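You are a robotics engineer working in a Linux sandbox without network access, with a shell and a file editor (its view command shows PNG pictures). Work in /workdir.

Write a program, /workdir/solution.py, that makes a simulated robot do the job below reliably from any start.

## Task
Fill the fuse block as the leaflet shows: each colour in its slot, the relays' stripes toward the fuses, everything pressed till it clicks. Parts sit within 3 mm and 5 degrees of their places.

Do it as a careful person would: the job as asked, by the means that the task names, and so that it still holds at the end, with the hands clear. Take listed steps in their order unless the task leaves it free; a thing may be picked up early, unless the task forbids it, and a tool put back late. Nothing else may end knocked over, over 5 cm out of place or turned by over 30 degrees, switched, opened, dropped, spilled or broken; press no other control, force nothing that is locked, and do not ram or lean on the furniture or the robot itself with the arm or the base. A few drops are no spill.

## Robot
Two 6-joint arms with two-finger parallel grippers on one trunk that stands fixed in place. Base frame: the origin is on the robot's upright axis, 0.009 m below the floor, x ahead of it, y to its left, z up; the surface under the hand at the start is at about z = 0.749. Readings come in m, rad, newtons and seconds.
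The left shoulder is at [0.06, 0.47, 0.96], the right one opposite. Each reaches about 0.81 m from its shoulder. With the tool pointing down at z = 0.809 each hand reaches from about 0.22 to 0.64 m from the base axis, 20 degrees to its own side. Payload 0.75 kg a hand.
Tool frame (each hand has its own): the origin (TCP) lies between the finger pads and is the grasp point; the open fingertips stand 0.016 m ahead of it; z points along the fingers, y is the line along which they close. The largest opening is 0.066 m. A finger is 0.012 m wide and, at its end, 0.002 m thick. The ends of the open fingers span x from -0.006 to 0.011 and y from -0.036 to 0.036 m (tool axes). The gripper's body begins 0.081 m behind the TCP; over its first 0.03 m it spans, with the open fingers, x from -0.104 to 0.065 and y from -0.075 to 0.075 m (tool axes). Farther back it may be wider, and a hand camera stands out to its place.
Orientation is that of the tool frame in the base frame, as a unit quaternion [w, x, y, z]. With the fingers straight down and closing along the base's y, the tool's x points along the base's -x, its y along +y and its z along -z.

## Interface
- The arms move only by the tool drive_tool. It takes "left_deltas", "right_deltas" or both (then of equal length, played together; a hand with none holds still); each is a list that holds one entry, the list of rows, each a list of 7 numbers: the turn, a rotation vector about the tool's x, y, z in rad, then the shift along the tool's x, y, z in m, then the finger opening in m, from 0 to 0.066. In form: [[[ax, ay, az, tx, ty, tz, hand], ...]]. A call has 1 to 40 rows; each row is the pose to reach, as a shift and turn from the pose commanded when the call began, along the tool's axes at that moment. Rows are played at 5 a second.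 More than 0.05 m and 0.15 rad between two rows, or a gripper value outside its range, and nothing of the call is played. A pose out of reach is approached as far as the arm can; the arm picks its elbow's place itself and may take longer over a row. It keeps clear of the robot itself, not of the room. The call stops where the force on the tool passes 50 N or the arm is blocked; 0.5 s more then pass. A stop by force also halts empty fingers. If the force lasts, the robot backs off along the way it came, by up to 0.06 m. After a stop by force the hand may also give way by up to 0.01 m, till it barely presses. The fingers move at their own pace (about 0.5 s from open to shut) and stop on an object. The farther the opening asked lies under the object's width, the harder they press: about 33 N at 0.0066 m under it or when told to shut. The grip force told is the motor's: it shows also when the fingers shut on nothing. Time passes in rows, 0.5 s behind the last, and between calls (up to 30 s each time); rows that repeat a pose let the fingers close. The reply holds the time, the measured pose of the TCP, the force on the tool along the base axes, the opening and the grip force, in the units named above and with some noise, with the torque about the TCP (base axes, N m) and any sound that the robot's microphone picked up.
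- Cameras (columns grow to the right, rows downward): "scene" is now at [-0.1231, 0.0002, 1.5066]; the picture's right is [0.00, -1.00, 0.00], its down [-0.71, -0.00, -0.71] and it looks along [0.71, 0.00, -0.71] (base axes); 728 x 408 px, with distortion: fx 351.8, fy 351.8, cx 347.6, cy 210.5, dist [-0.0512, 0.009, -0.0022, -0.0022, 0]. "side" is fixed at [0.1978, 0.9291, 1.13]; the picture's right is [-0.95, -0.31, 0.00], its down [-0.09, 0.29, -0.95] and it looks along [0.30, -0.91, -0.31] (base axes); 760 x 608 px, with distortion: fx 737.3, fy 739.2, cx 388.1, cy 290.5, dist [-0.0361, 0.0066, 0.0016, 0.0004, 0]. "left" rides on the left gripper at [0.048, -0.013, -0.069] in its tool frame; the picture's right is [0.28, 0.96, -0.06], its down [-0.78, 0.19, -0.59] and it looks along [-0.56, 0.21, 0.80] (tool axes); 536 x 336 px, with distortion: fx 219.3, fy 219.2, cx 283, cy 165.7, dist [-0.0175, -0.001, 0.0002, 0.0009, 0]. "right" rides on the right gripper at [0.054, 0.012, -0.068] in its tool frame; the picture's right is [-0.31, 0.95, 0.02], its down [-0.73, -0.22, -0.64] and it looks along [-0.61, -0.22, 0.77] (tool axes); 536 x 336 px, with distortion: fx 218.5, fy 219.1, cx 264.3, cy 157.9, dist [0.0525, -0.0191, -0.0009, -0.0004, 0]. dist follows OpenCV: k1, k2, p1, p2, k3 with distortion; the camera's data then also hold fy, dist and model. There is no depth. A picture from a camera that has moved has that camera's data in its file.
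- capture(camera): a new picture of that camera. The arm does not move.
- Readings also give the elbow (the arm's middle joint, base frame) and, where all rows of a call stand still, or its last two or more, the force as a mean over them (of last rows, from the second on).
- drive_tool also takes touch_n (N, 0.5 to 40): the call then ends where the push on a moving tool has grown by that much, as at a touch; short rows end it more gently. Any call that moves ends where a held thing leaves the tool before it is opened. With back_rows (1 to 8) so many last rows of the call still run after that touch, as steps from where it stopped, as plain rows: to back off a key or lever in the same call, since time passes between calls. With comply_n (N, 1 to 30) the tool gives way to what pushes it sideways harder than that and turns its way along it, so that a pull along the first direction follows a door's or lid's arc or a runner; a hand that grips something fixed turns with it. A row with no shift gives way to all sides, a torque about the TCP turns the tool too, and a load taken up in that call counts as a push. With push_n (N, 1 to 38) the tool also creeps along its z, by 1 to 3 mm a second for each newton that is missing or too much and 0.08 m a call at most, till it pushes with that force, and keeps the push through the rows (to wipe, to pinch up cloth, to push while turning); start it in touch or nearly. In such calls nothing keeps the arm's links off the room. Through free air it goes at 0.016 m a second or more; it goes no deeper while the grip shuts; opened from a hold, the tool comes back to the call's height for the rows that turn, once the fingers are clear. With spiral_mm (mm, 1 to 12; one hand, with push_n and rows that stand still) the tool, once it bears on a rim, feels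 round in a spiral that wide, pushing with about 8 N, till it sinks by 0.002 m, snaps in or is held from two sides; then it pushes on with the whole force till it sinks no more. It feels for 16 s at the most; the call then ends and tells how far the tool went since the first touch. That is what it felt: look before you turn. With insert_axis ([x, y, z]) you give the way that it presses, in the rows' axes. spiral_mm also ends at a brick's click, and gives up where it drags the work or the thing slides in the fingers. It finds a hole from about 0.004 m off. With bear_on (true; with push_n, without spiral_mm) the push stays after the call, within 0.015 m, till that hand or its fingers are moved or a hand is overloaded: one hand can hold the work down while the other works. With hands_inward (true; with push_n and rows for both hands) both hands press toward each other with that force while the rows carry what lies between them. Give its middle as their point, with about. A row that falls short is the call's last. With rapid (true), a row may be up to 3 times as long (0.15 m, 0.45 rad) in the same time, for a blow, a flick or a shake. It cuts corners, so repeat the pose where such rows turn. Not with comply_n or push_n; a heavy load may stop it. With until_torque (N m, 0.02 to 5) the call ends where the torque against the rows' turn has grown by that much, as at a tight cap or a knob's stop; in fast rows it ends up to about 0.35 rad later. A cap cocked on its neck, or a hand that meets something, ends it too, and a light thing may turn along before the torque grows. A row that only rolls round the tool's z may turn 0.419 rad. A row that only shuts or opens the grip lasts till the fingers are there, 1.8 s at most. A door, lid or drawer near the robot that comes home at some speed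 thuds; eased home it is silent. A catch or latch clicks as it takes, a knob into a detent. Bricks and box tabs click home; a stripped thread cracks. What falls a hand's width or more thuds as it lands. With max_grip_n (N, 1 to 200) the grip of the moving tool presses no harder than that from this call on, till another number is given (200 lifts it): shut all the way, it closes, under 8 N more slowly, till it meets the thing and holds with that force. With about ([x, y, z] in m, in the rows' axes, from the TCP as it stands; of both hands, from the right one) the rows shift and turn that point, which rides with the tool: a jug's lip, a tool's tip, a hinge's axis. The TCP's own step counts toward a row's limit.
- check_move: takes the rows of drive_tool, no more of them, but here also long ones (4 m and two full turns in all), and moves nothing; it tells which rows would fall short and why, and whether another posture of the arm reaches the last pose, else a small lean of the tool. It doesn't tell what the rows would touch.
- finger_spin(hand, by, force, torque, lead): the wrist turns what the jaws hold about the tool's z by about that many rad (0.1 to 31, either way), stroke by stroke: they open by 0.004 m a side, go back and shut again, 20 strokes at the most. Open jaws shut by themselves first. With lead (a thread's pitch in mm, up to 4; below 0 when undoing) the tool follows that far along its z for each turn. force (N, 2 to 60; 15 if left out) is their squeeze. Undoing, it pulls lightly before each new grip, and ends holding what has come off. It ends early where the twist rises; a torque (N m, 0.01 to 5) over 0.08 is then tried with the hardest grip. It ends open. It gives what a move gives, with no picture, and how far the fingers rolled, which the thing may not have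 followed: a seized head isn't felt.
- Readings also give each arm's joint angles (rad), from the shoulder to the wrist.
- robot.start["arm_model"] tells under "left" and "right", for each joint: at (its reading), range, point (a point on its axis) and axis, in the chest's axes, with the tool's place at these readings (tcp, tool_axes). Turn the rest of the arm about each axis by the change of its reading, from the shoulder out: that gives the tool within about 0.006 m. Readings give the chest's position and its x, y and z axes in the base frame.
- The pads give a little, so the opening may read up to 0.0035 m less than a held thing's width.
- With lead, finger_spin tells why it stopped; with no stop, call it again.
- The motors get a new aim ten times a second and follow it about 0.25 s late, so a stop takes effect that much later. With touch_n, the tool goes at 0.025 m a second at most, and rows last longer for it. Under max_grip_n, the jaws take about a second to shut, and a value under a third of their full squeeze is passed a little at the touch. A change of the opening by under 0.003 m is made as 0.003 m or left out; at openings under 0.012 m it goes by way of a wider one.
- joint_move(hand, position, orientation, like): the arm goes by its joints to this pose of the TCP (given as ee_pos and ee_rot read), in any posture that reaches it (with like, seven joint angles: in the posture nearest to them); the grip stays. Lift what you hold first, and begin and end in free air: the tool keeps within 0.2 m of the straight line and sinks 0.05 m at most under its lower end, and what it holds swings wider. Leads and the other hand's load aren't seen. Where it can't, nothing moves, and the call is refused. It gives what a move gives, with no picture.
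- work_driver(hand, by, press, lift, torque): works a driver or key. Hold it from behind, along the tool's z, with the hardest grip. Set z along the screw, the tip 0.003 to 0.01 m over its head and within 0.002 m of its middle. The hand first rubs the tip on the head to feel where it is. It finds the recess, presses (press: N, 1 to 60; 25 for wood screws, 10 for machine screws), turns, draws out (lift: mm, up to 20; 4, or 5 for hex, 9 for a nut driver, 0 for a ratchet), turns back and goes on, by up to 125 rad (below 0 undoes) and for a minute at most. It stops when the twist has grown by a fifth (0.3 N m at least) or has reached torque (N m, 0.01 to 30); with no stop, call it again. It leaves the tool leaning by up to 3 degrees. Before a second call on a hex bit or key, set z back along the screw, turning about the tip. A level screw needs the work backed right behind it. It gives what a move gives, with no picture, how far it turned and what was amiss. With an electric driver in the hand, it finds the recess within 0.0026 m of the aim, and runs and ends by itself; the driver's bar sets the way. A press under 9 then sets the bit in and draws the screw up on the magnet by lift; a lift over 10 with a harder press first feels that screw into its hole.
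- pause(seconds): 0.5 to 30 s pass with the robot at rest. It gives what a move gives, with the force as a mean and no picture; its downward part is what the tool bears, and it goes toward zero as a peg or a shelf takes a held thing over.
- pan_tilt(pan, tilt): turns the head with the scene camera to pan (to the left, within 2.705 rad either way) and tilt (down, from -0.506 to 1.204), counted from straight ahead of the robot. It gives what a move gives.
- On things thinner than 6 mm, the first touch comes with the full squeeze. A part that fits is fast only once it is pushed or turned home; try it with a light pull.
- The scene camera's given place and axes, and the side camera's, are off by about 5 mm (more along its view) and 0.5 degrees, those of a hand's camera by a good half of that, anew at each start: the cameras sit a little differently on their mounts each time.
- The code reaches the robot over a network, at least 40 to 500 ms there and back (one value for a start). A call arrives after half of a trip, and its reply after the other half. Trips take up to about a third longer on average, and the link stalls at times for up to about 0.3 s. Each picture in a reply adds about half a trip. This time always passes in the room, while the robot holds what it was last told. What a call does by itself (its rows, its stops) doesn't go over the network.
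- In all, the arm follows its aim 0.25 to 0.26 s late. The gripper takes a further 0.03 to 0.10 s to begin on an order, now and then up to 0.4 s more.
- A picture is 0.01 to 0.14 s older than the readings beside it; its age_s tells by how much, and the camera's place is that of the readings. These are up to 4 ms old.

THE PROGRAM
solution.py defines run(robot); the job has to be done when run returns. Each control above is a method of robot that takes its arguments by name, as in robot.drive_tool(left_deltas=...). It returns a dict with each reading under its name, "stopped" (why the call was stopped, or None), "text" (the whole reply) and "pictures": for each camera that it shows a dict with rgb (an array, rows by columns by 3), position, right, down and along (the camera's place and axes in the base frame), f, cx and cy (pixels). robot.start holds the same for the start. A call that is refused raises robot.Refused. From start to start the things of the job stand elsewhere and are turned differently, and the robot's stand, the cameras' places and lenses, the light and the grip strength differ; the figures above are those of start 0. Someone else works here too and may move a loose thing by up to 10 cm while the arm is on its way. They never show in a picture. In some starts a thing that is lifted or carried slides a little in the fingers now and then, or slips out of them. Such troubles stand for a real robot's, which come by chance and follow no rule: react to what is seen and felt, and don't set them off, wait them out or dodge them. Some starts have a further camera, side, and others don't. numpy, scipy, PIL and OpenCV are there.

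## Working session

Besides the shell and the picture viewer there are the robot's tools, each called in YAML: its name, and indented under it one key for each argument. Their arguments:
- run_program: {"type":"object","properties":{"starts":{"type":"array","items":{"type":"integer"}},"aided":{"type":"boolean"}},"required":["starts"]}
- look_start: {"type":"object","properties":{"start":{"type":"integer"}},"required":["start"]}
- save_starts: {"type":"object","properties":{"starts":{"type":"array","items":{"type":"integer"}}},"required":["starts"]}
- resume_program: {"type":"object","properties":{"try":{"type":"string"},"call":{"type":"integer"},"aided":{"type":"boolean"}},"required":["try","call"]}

Start 0 reads:
time_s: 0.0
left_ee_pos: [0.315, 0.1614, 1.0912]
left_ee_rot: [-0.007, 0.002, 1.0, 0.009]
left_contact_force: [0.1, 0.4, -0.4]
left_wrist_torque: [-0.01, 0.01, 0.0]
left_gripper_width: 0.066
left_finger_force: 0.1
left_joint angles: [0.88, 0.166, 0.0, 1.255, 0.0, 1.744, 0.876]
left_elbow: [0.1291, 0.3871, 1.246]
right_ee_pos: [0.3369, -0.1055, 1.002]
right_ee_rot: [-0.007, -0.002, 1.0, -0.01]
right_contact_force: [0.4, 0.0, 0.7]
right_wrist_torque: [-0.02, 0.0, 0.01]
right_gripper_width: 0.066
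right_finger_force: 0.0
right_joint angles: [0.922, 0.367, 0.0, 1.262, 0.0, 1.538, 0.916]
right_elbow: [0.1581, -0.34, 1.219]
chest position: [-0.0, 0.0001, 0.9601]
chest axes: [[1.0, -0.0002, 0.0], [0.0002, 1.0, 0.0], [0.0, 0.0, 1.0]]
head pan, tilt: [0.002, 0.785]
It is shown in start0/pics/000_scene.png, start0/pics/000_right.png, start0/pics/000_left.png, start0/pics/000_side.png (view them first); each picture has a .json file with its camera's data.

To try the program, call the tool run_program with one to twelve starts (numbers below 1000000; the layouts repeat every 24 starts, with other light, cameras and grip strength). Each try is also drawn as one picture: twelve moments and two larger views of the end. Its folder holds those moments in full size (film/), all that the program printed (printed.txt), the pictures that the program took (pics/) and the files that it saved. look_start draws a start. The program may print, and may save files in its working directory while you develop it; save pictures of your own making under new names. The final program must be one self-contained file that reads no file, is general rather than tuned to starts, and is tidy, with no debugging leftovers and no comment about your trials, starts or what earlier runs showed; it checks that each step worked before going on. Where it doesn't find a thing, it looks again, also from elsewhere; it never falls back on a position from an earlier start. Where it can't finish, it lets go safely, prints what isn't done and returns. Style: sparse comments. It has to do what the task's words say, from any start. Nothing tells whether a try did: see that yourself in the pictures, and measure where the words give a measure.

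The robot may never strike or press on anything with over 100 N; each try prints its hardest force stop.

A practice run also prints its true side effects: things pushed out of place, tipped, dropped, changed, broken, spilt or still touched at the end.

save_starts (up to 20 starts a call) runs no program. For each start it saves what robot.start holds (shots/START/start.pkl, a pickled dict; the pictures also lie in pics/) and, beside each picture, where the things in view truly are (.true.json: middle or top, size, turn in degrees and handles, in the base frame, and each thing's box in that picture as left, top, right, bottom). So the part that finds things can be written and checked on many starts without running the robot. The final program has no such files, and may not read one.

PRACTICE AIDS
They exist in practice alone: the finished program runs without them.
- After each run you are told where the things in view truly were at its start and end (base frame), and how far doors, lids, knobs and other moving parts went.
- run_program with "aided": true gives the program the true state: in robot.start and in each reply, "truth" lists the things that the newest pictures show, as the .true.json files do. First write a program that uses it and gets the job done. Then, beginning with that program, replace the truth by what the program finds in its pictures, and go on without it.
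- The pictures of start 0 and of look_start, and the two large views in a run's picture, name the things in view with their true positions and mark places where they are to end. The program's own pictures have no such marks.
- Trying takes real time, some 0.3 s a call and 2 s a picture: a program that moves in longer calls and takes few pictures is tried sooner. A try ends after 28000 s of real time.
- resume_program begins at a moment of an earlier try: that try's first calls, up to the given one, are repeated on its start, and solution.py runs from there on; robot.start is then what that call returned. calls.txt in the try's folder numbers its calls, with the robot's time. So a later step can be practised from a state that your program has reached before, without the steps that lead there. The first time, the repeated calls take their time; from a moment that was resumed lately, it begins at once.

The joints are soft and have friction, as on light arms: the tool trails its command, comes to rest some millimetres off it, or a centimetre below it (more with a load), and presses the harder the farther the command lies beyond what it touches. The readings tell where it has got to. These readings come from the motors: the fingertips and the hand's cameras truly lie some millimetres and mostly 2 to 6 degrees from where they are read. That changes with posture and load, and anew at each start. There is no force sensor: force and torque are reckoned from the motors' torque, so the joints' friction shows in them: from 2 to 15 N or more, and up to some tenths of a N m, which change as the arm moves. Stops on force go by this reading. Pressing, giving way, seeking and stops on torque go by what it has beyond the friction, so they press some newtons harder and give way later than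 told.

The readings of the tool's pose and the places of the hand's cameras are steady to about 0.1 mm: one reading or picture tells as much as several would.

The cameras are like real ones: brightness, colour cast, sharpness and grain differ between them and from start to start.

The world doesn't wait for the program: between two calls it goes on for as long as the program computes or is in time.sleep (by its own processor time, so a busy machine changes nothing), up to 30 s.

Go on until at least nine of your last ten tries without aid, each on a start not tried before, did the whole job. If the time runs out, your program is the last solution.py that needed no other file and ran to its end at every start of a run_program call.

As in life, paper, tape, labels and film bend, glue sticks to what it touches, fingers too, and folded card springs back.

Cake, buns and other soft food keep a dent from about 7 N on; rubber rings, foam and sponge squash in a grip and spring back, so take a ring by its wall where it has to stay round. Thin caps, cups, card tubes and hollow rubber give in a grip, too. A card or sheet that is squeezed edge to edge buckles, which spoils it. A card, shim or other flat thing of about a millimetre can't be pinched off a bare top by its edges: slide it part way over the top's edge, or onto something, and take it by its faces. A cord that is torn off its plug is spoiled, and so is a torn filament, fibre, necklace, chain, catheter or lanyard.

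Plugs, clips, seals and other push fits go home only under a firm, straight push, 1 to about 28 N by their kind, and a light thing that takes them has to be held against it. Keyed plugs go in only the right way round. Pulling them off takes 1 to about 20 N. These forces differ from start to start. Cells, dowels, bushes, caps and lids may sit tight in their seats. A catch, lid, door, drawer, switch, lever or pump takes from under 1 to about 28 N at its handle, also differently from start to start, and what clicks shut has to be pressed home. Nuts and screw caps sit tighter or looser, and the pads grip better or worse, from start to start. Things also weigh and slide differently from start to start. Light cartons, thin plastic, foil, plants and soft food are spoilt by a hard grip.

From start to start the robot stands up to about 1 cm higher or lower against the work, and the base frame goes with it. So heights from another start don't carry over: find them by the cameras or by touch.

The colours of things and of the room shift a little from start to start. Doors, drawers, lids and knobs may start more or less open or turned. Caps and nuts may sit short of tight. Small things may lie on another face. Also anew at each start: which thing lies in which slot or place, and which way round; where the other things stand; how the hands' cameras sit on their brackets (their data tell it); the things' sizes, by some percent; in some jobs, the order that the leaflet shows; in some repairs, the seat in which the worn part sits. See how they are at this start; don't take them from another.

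```bash
cd /workdir; ls -laR . | head -50; cat start0/pics/*.json; nproc; free -g; python3 -c "import cv2, scipy, numpy; print(cv2.__version__, scipy.__version__, numpy.__version__)"; pip list 2>/dev/null
```

```text
.:
total 16
drwxr-xr-x  4 agent agent 4096 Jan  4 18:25 .
drwxr-xr-x 22 root  root  4096 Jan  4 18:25 ..
drwxr-xr-x  2 agent agent 4096 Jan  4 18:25 pics
drwxr-xr-x  3 agent agent 4096 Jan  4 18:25 start0

./pics:
total 8
drwxr-xr-x 2 agent agent 4096 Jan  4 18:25 .
drwxr-xr-x 4 agent agent 4096 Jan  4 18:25 ..

./start0:
total 12
drwxr-xr-x 3 agent agent 4096 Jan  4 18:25 .
drwxr-xr-x 4 agent agent 4096 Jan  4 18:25 ..
drwxr-xr-x 2 agent agent 4096 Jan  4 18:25 pics

./start0/pics:
total 1800
drwxr-xr-x 2 agent agent   4096 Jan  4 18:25 .
drwxr-xr-x 3 agent agent   4096 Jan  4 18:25 ..
-rw-r--r-- 1 agent agent    274 Jan  1  1970 000_left.json
-rw-r--r-- 1 agent agent 262427 Jan  1  1970 000_left.png
-rw-r--r-- 1 agent agent    281 Jan  1  1970 000_right.json
-rw-r--r-- 1 agent agent 278386 Jan  1  1970 000_right.png
-rw-r--r-- 1 agent agent    274 Jan  1  1970 000_scene.json
-rw-r--r-- 1 agent agent 520947 Jan  1  1970 000_scene.png
-rw-r--r-- 1 agent agent    275 Jan  1  1970 000_side.json
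-rw-r--r-- 1 agent agent 746991 Jan  1  1970 000_side.png
{"position": [0.2678, 0.1479, 1.1616], "right": [-0.2733, 0.9588, 0.0775], "down": [0.7927, 0.1789, 0.5827], "along": [0.5448, 0.2208, -0.809], "f": 219.3, "cx": 283.0, "cy": 165.7, "fy": 219.2, "dist": [-0.0175, -0.001, 0.0002, 0.0009, 0], "model": "radial", "age_s": 0.12}{"position": [0.2827, -0.0934, 1.0706], "right": [0.3051, 0.9512, -0.0459], "down": [0.7437, -0.2079, 0.6354], "along": [0.5948, -0.2281, -0.7709], "f": 218.5, "cx": 264.3, "cy": 157.9, "fy": 219.1, "dist": [0.0525, -0.0191, -0.0009, -0.0004, 0], "model": "radial", "age_s": 0.109}{"position": [-0.1231, 0.0002, 1.5066], "right": [0.001, -1.0, 0.0], "down": [-0.7066, -0.0007, -0.7076], "along": [0.7076, 0.0007, -0.7066], "f": 351.8, "cx": 347.6, "cy": 210.5, "fy": 351.8, "dist": [-0.0512, 0.009, -0.0022, -0.0022, 0], "model": "radial", "age_s": 0.104}{"position": [0.1978, 0.9291, 1.13], "right": [-0.9506, -0.3103, 0.0], "down": [-0.0949, 0.2907, -0.9521], "along": [0.2955, -0.9051, -0.3058], "f": 737.3, "cx": 388.1, "cy": 290.5, "fy": 739.2, "dist": [-0.0361, 0.0066, 0.0016, 0.0004, 0], "model": "radial", "age_s": 0.111}2
               total        used        free      shared  buff/cache   available
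Mem:               3           0           3           0           0           3
Swap:              0           0           0
4.12.0 1.16.1 2.3.5
```

View /workdir/start0/pics/000_scene.png

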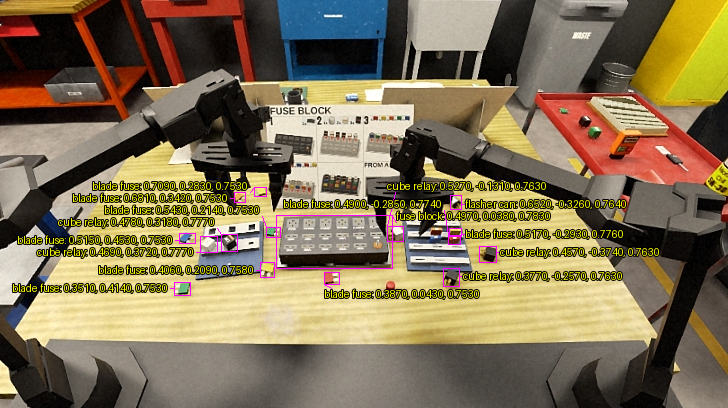

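View /workdir/start0/pics/000_right.png

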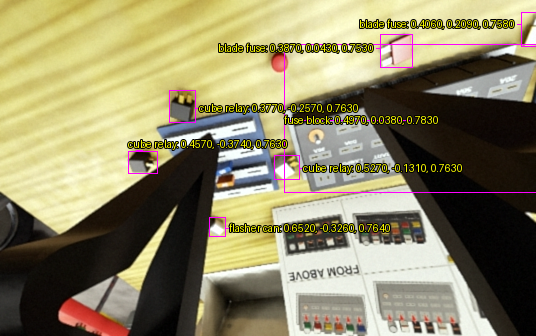

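View /workdir/start0/pics/000_left.png

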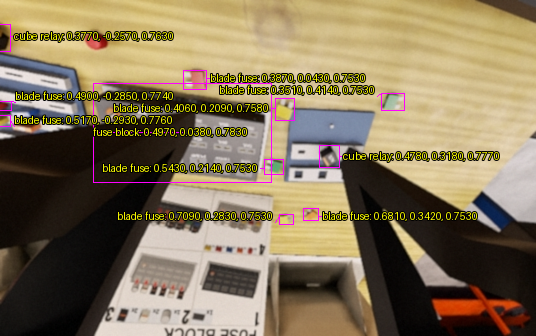

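View /workdir/start0/pics/000_side.png

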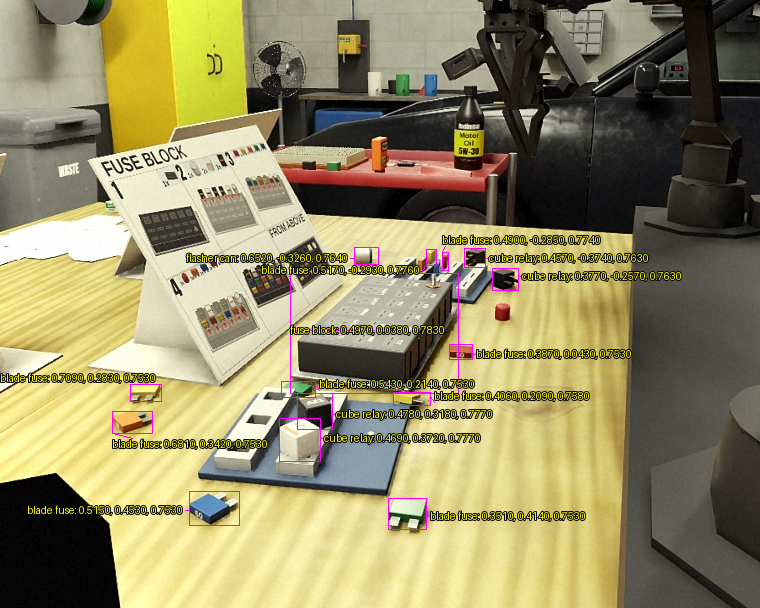

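save_starts:
  starts: [0,1,2,3,4,5,6,7,8,9,10,11,12,13,14,15,16,17,18,19]

```text
shots/0: start.pkl, pics/000_scene.true.json, pics/000_right.true.json, pics/000_left.true.json, pics/000_side.true.json
shots/1: start.pkl, pics/000_scene.true.json, pics/000_right.true.json, pics/000_left.true.json, pics/000_side.true.json
shots/2: start.pkl, pics/000_scene.true.json, pics/000_right.true.json, pics/000_left.true.json, pics/000_side.true.json
shots/3: start.pkl, pics/000_scene.true.json, pics/000_right.true.json, pics/000_left.true.json, pics/000_side.true.json
shots/4: start.pkl, pics/000_scene.true.json, pics/000_right.true.json, pics/000_left.true.json, pics/000_side.true.json
shots/5: start.pkl, pics/000_scene.true.json, pics/000_right.true.json, pics/000_left.true.json, pics/000_side.true.json
shots/6: start.pkl, pics/000_scene.true.json, pics/000_right.true.json, pics/000_left.true.json, pics/000_side.true.json
shots/7: start.pkl, pics/000_scene.true.json, pics/000_right.true.json, pics/000_left.true.json, pics/000_side.true.json
shots/8: start.pkl, pics/000_scene.true.json, pics/000_right.true.json, pics/000_left.true.json, pics/000_side.true.json
shots/9: start.pkl, pics/000_scene.true.json, pics/000_right.true.json, pics/000_left.true.json, pics/000_side.true.json
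start 10: the simulator could not run this start; take another
shots/11: start.pkl, pics/000_scene.true.json, pics/000_right.true.json, pics/000_left.true.json, pics/000_side.true.json
shots/12: start.pkl, pics/000_scene.true.json, pics/000_right.true.json, pics/000_left.true.json, pics/000_side.true.json
shots/13: start.pkl, pics/000_scene.true.json, pics/000_right.true.json, pics/000_left.true.json, pics/000_side.true.json
shots/14: start.pkl, pics/000_scene.true.json, pics/000_right.true.json, pics/000_left.true.json, pics/000_side.true.json
shots/15: start.pkl, pics/000_scene.true.json, pics/000_right.true.json, pics/000_left.true.json, pics/000_side.true.json
shots/16: start.pkl, pics/000_scene.true.json, pics/000_right.true.json, pics/000_left.true.json, pics/000_side.true.json
shots/17: start.pkl, pics/000_scene.true.json, pics/000_right.true.json, pics/000_left.true.json, pics/000_side.true.json
shots/18: start.pkl, pics/000_scene.true.json, pics/000_right.true.json, pics/000_left.true.json, pics/000_side.true.json
shots/19: start.pkl, pics/000_scene.true.json, pics/000_right.true.json, pics/000_left.true.json, pics/000_side.true.json
```

```bash
cd /workdir; ls -R shots | head -40; cat shots/0/pics/*scene.true.json
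```

```text
shots:
0
1
11
12
13
14
15
16
17
18
19
2
3
4
5
6
7
8
9

shots/0:
pics
start.pkl

shots/0/pics:
000_left.json
000_left.png
000_left.true.json
000_right.json
000_right.png
000_right.true.json
000_scene.json
000_scene.png
000_scene.true.json
000_side.json
000_side.png
000_side.true.json

shots/1:
{"time_s": 0.0, "things": [{"name": "fuse block", "centre": [0.497, 0.038, 0.783], "size": [0.3, 0.15, 0.068], "yaw": -88.0, "tilt": 0, "foot_top_z": [0.749, 0.817], "box": [276, 215, 392, 268]}, {"name": "cube relay", "centre": [0.457, -0.374, 0.763], "size": [0.028, 0.028, 0.037], "yaw": 73.0, "tilt": 90, "foot_top_z": [0.749, 0.777], "box": [479, 246, 496, 262]}, {"name": "cube relay", "centre": [0.469, 0.372, 0.777], "size": [0.028, 0.028, 0.037], "yaw": 151.0, "tilt": 0, "foot_top_z": [0.759, 0.796], "box": [200, 236, 217, 252]}, {"name": "cube relay", "centre": [0.478, 0.318, 0.777], "size": [0.028, 0.028, 0.037], "yaw": 45.0, "tilt": 0, "foot_top_z": [0.759, 0.796], "box": [221, 234, 237, 251]}, {"name": "cube relay", "centre": [0.377, -0.257, 0.763], "size": [0.028, 0.028, 0.037], "yaw": 149.0, "tilt": 90, "foot_top_z": [0.749, 0.777], "box": [443, 268, 459, 286]}, {"name": "cube relay", "centre": [0.527, -0.131, 0.763], "size": [0.028, 0.028, 0.037], "yaw": -63.0, "tilt": 90, "foot_top_z": [0.749, 0.777], "box": [387, 226, 403, 241]}, {"name": "flasher can", "centre": [0.652, -0.326, 0.764], "size": [0.03, 0.03, 0.043], "yaw": 25.0, "tilt": 90, "foot_top_z": [0.749, 0.779], "box": [450, 195, 461, 209]}, {"name": "blade fuse", "centre": [0.515, 0.453, 0.753], "size": [0.029, 0.009, 0.034], "yaw": 159.0, "tilt": 90, "foot_top_z": [0.749, 0.758], "box": [179, 233, 195, 243]}, {"name": "blade fuse", "centre": [0.351, 0.414, 0.753], "size": [0.029, 0.009, 0.034], "yaw":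 6.0, "tilt": 90, "foot_top_z": [0.749, 0.758], "box": [174, 282, 190, 295]}, {"name": "blade fuse", "centre": [0.681, 0.342, 0.753], "size": [0.029, 0.009, 0.034], "yaw": 148.0, "tilt": 90, "foot_top_z": [0.749, 0.758], "box": [234, 192, 245, 202]}, {"name": "blade fuse", "centre": [0.406, 0.209, 0.758], "size": [0.029, 0.009, 0.034], "yaw": 85.0, "tilt": 90, "foot_top_z": [0.749, 0.767], "box": [260, 262, 274, 277]}, {"name": "blade fuse", "centre": [0.387, 0.043, 0.753], "size": [0.029, 0.009, 0.034], "yaw": -170.0, "tilt": 90, "foot_top_z": [0.749, 0.758], "box": [324, 272, 339, 284]}, {"name": "blade fuse", "centre": [0.543, 0.214, 0.753], "size": [0.029, 0.009, 0.034], "yaw": 173.0, "tilt": 90, "foot_top_z": [0.749, 0.758], "box": [266, 227, 280, 237]}, {"name": "blade fuse", "centre": [0.517, -0.293, 0.776], "size": [0.029, 0.009, 0.034], "yaw": -92.0, "tilt": 0, "foot_top_z": [0.759, 0.793], "box": [449, 228, 461, 236]}, {"name": "blade fuse", "centre": [0.49, -0.285, 0.774], "size": [0.029, 0.009, 0.034], "yaw": 99.0, "tilt": 1, "foot_top_z": [0.757, 0.791], "box": [448, 235, 460, 244]}, {"name": "blade fuse", "centre": [0.709, 0.283, 0.753], "size": [0.029, 0.009, 0.034], "yaw": 21.0, "tilt": 90, "foot_top_z": [0.749, 0.758], "box": [254, 187, 266, 196]}]}
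```

save_starts:
  starts: [20,21,22,23,34,24,25]

```text
shots/20: start.pkl, pics/000_scene.true.json, pics/000_right.true.json, pics/000_left.true.json, pics/000_side.true.json
shots/21: start.pkl, pics/000_scene.true.json, pics/000_right.true.json, pics/000_left.true.json, pics/000_side.true.json
shots/22: start.pkl, pics/000_scene.true.json, pics/000_right.true.json, pics/000_left.true.json, pics/000_side.true.json
shots/23: start.pkl, pics/000_scene.true.json, pics/000_right.true.json, pics/000_left.true.json, pics/000_side.true.json
shots/34: start.pkl, pics/000_scene.true.json, pics/000_right.true.json, pics/000_left.true.json, pics/000_side.true.json
shots/24: start.pkl, pics/000_scene.true.json, pics/000_right.true.json, pics/000_left.true.json, pics/000_side.true.json
shots/25: start.pkl, pics/000_scene.true.json, pics/000_right.true.json, pics/000_left.true.json, pics/000_side.true.json
```

```bash
cd /workdir; python3 -c "
import pickle
d=pickle.load(open('shots/0/start.pkl','rb'))
for k,v in d.items():
    if k=='pictures':
        for c,p in v.items(): print(c,{a:(b if a!='rgb' else b.shape) for a,b in p.items()})
    else: print(k,v)
"
mkdir -p v; python3 -c "
import cv2
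a=cv2.imread('shots/0/pics/000_scene.png')
cv2.imwrite('v/a.png',cv2.resize(a[90:310,160:520],None,fx=4,fy=4,interpolation=cv2.INTER_CUBIC))
a=cv2.imread('shots/0/pics/000_side.png')
cv2.imwrite('v/b.png',cv2.resize(a[110:550,70:550],None,fx=3,fy=3,interpolation=cv2.INTER_CUBIC))
"
```

```text
stopped None
text time_s: 0.0
left_ee_pos: [0.315, 0.1614, 1.0912]
left_ee_rot: [-0.007, 0.002, 1.0, 0.009]
left_contact_force: [0.1, 0.4, -0.4]
left_wrist_torque: [-0.01, 0.01, 0.0]
left_gripper_width: 0.066
left_finger_force: 0.1
left_joint angles: [0.88, 0.166, 0.0, 1.255, 0.0, 1.744, 0.876]
left_elbow: [0.1291, 0.3871, 1.246]
right_ee_pos: [0.3369, -0.1055, 1.002]
right_ee_rot: [-0.007, -0.002, 1.0, -0.01]
right_contact_force: [0.4, 0.0, 0.7]
right_wrist_torque: [-0.02, 0.0, 0.01]
right_gripper_width: 0.066
right_finger_force: 0.0
right_joint angles: [0.922, 0.367, 0.0, 1.262, 0.0, 1.538, 0.916]
right_elbow: [0.1581, -0.34, 1.219]
chest position: [-0.0, 0.0001, 0.9601]
chest axes: [[1.0, -0.0002, 0.0], [0.0002, 1.0, 0.0], [0.0, 0.0, 1.0]]
head pan, tilt: [0.002, 0.785]
time_s 0.0
left_ee_pos [0.315, 0.1614, 1.0912]
left_ee_rot [-0.007, 0.002, 1.0, 0.009]
left_contact_force [0.1, 0.4, -0.4]
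left_wrist_torque [-0.01, 0.01, 0.0]
left_gripper_width 0.066
left_finger_force 0.1
left_joint angles [0.88, 0.166, 0.0, 1.255, 0.0, 1.744, 0.876]
left_elbow [0.1291, 0.3871, 1.246]
right_ee_pos [0.3369, -0.1055, 1.002]
right_ee_rot [-0.007, -0.002, 1.0, -0.01]
right_contact_force [0.4, 0.0, 0.7]
right_wrist_torque [-0.02, 0.0, 0.01]
right_gripper_width 0.066
right_finger_force 0.0
right_joint angles [0.922, 0.367, 0.0, 1.262, 0.0, 1.538, 0.916]
right_elbow [0.1581, -0.34, 1.219]
chest position [-0.0, 0.0001, 0.9601]
chest axes [[1.0, -0.0002, 0.0], [0.0002, 1.0, 0.0], [0.0, 0.0, 1.0]]
head pan, tilt [0.002, 0.785]
scene {'position': array([-1.2310e-01,  2.0000e-04,  1.5066e+00]), 'right': array([ 0.001, -1.   ,  0.   ]), 'down': array([-7.066e-01, -7.000e-04, -7.076e-01]), 'along': array([ 7.076e-01,  7.000e-04, -7.066e-01]), 'f': 351.8, 'cx': 347.6, 'cy': 210.5, 'fy': 351.8, 'dist': array([-0.0512,  0.009 , -0.0022, -0.0022,  0.    ]), 'model': 'radial', 'age_s': 0.104, 'rgb': (408, 728, 3)}
right {'position': array([ 0.2827, -0.0934,  1.0706]), 'right': array([ 0.3051,  0.9512, -0.0459]), 'down': array([ 0.7437, -0.2079,  0.6354]), 'along': array([ 0.5948, -0.2281, -0.7709]), 'f': 218.5, 'cx': 264.3, 'cy': 157.9, 'fy': 219.1, 'dist': array([ 0.0525, -0.0191, -0.0009, -0.0004,  0.    ]), 'model': 'radial', 'age_s': 0.109, 'rgb': (336, 536, 3)}
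left {'position': array([0.2678, 0.1479, 1.1616]), 'right': array([-0.2733,  0.9588,  0.0775]), 'down': array([0.7927, 0.1789, 0.5827]), 'along': array([ 0.5448,  0.2208, -0.809 ]), 'f': 219.3, 'cx': 283.0, 'cy': 165.7, 'fy': 219.2, 'dist': array([-0.0175, -0.001 ,  0.0002,  0.0009,  0.    ]), 'model': 'radial', 'age_s': 0.12, 'rgb': (336, 536, 3)}
side {'position': array([0.1978, 0.9291, 1.13  ]), 'right': array([-0.9506, -0.3103,  0.    ]), 'down': array([-0.0949,  0.2907, -0.9521]), 'along': array([ 0.2955, -0.9051, -0.3058]), 'f': 737.3, 'cx': 388.1, 'cy': 290.5, 'fy': 739.2, 'dist': array([-0.0361,  0.0066,  0.0016,  0.0004,  0.    ]), 'model': 'radial', 'age_s': 0.111, 'rgb': (608, 760, 3)}
arm_model {'left': {'at': [0.88, 0.16598, 0.0, 1.25507, 0.00052, 1.74393, 0.87598], 'range': [[-3.05433, 3.05433], [-1.81514, 1.22173], [0.0, 0.0], [0.03491, 3.10669], [-3.05433, 3.05433], [-1.8326, 2.19911], [-3.05433, 3.05433]], 'point': [[0.06, 0.47, -0.0481], [0.06, 0.47, 0.0], [0.06, 0.47, 0.0], [0.129, 0.3866, 0.286], [0.255, 0.2341, 0.3159], [0.318, 0.1579, 0.3308], [0.3164, 0.1598, 0.2261]], 'axis': [[0.0, 0.0, -1.0], [0.7707, 0.6372, 0.0], [0.0, 0.0, 0.0], [0.7707, 0.6372, 0.0], [-0.6301, 0.7621, -0.1493], [0.7707, 0.6371, -0.0005], [0.0152, -0.0176, 0.9997]], 'slides': [False, False, False, False, False, False, False], 'tcp': [0.3151, 0.1615, 0.1311], 'tool_axes': [[-0.9999, 0.0031, 0.0144], [0.0033, 0.9998, 0.0176], [-0.0144, 0.0176, -0.9997]]}, 'right': {'at': [0.92188, 0.36582, 0.0, 1.26257, -0.00017, 1.53676, 0.917], 'range': [[-3.05433, 3.05433], [-1.81514, 1.22173], [0.0, 0.0], [0.03491, 3.10669], [-3.05433, 3.05433], [-1.8326, 2.19911], [-3.05433, 3.05433]], 'point': [[0.06, -0.47, -0.048], [0.06, -0.47, 0.0], [0.06, -0.47, 0.0], [0.1585, -0.3402, 0.2589], [0.2791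, -0.1811, 0.2473], [0.3394, -0.1016, 0.2416], [0.338, -0.1035, 0.1369]], 'axis': [[0.0, 0.0, 1.0], [-0.7967, 0.6043, 0.0], [0.0, 0.0, 0.0], [-0.7967, 0.6043, 0.0], [0.6033, 0.7954, -0.0576], [-0.7967, 0.6043, -0.0002], [-0.0141, -0.0189, -0.9997]], 'slides': [False, False, False, False, False, False, False], 'tcp': [0.3367, -0.1053, 0.0419], 'tool_axes': [[-0.9999, -0.0039, 0.0134], [-0.0042, 0.9998, -0.0188], [-0.0133, -0.0189, -0.9997]]}}
```

View /workdir/v/a.png

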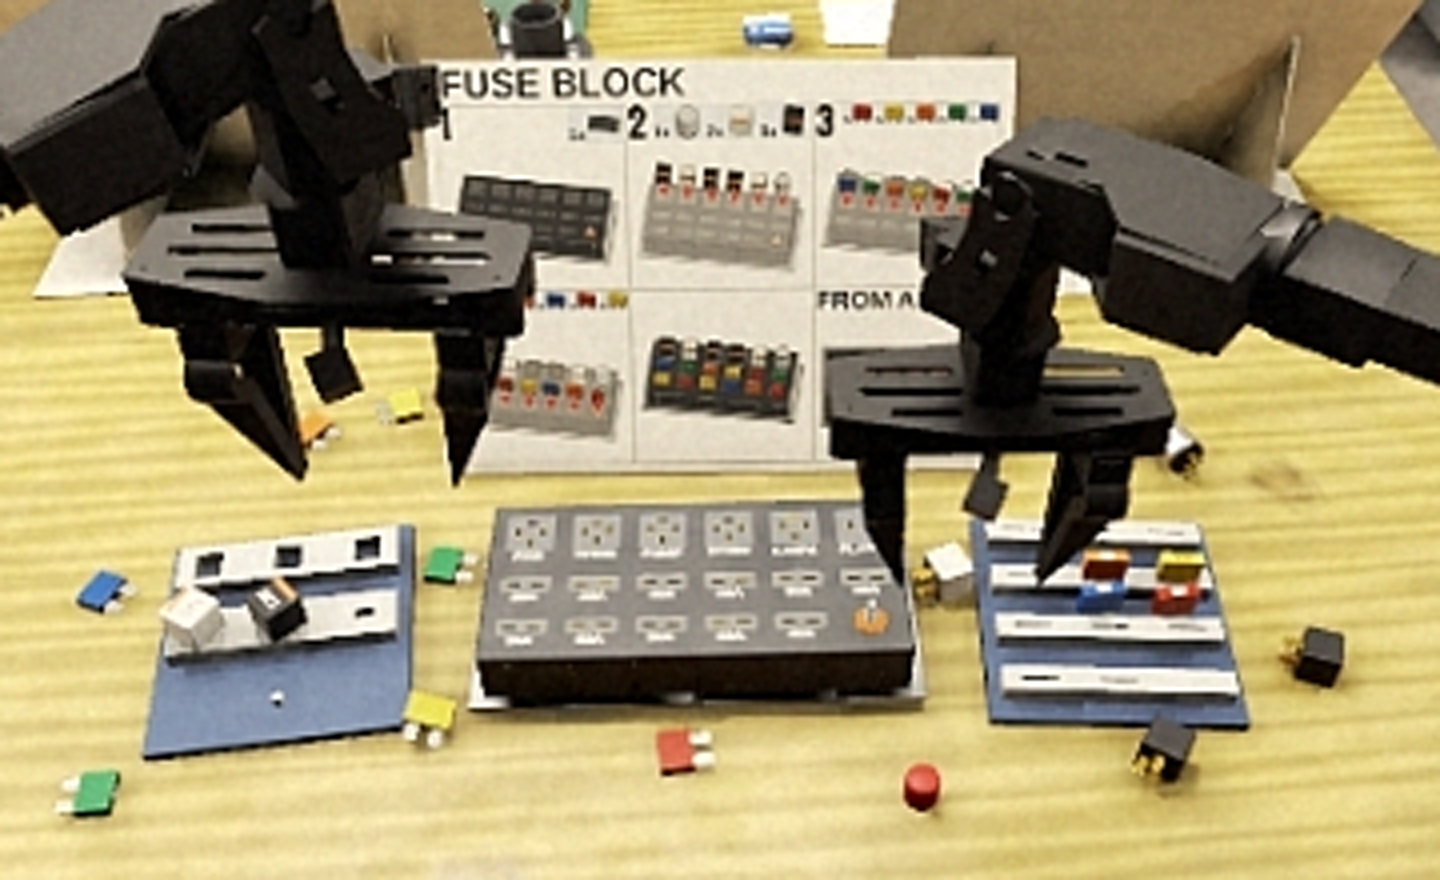

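View /workdir/v/b.png

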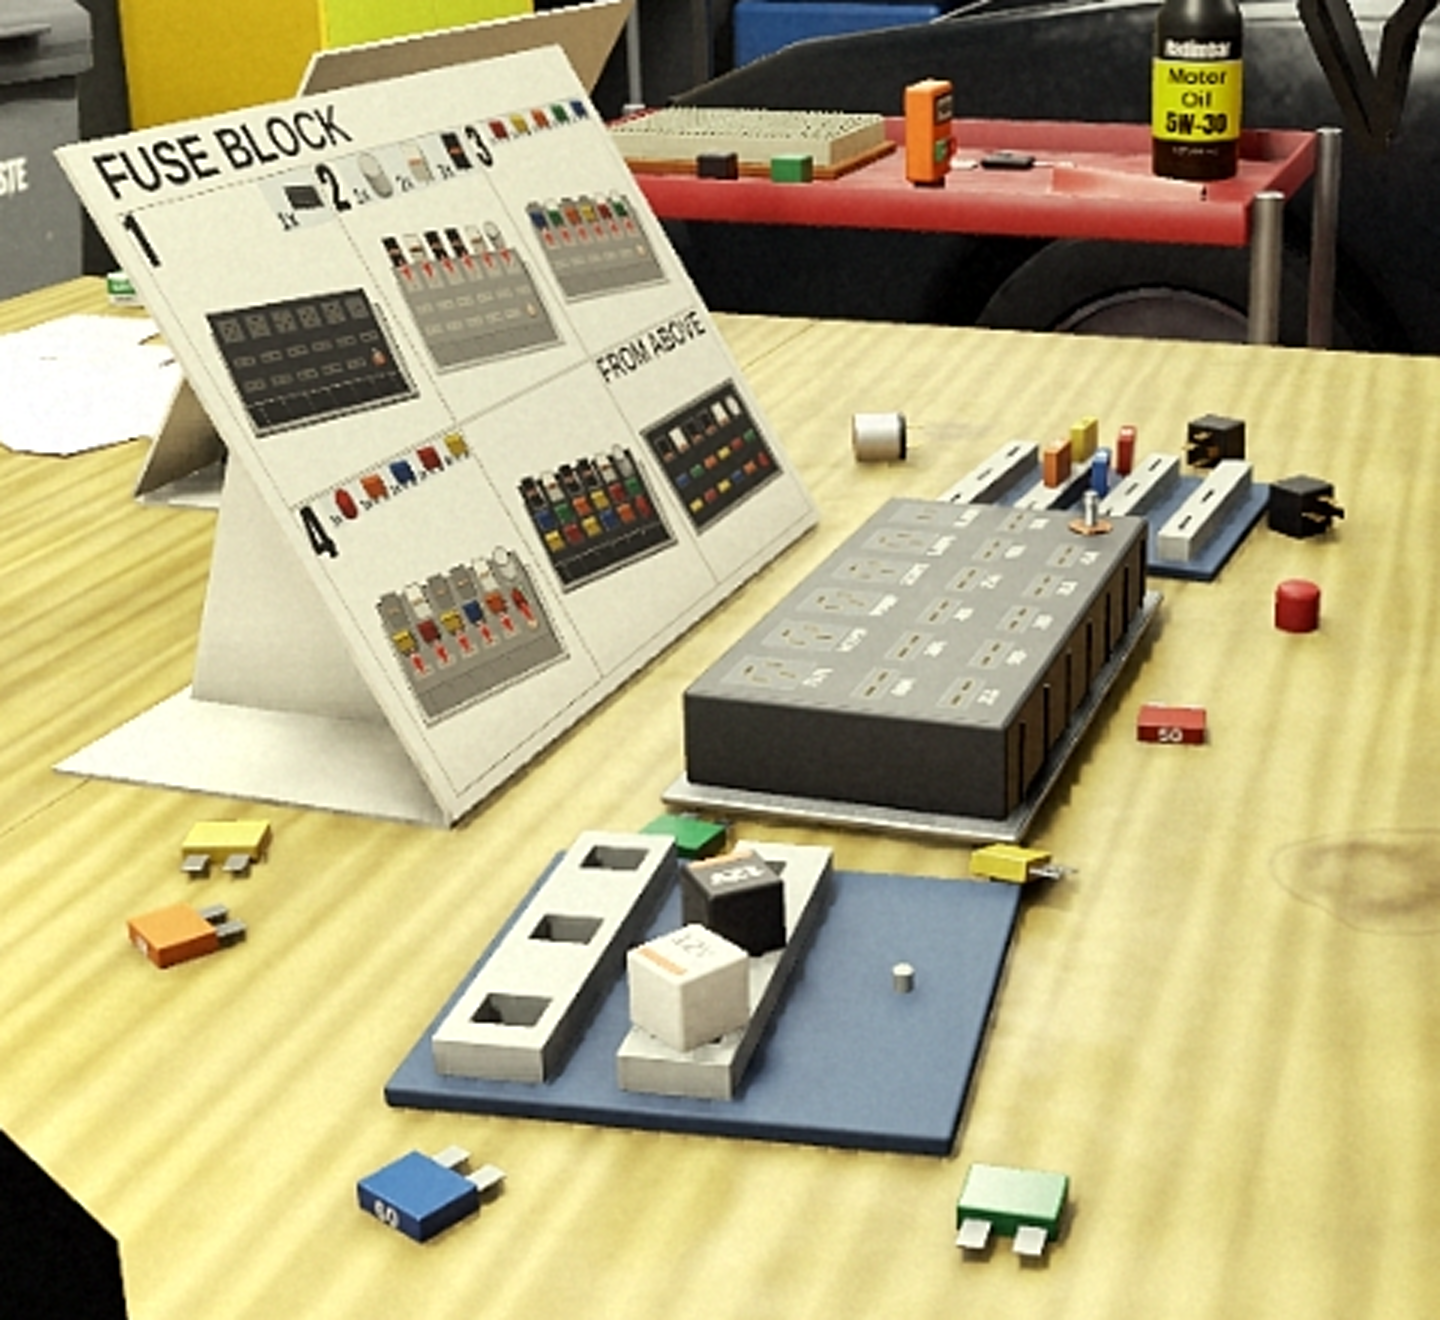

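```bash
cd /workdir; python3 -c "
import cv2,numpy as np,os
S=[0,1,2,3,4,5,6,7,8,9,34,11,12,13,14,15,16,17,18,19,20,21,22,23]
for k in range(4):
    ims=[]
    for s in S[k*6:k*6+6]:
        a=cv2.imread(f'shots/{s}/pics/000_scene.png')
        print(s,a.shape, os.path.exists(f'shots/{s}/pics/000_side.png'))
        a=cv2.resize(a[90:330,130:570],None,fx=2,fy=2,interpolation=cv2.INTER_CUBIC)
        cv2.putText(a,str(s),(10,30),0,1,(0,0,255),2)
        ims.append(a)
    cv2.imwrite(f'v/m{k}.png',np.vstack([np.hstack(ims[i:i+2]) for i in (0,2,4)]))
"
```

```text
0 (408, 728, 3) True
1 (408, 728, 3) True
2 (408, 728, 3) True
3 (408, 728, 3) True
4 (408, 728, 3) True
5 (408, 728, 3) True
6 (408, 728, 3) True
7 (408, 728, 3) True
8 (408, 728, 3) True
9 (408, 728, 3) True
34 (408, 728, 3) True
11 (408, 728, 3) True
12 (408, 728, 3) True
13 (408, 728, 3) True
14 (408, 728, 3) True
15 (408, 728, 3) True
16 (408, 728, 3) True
17 (408, 728, 3) True
18 (408, 728, 3) True
19 (408, 728, 3) True
20 (408, 728, 3) True
21 (408, 728, 3) True
22 (408, 728, 3) True
23 (408, 728, 3) True
```

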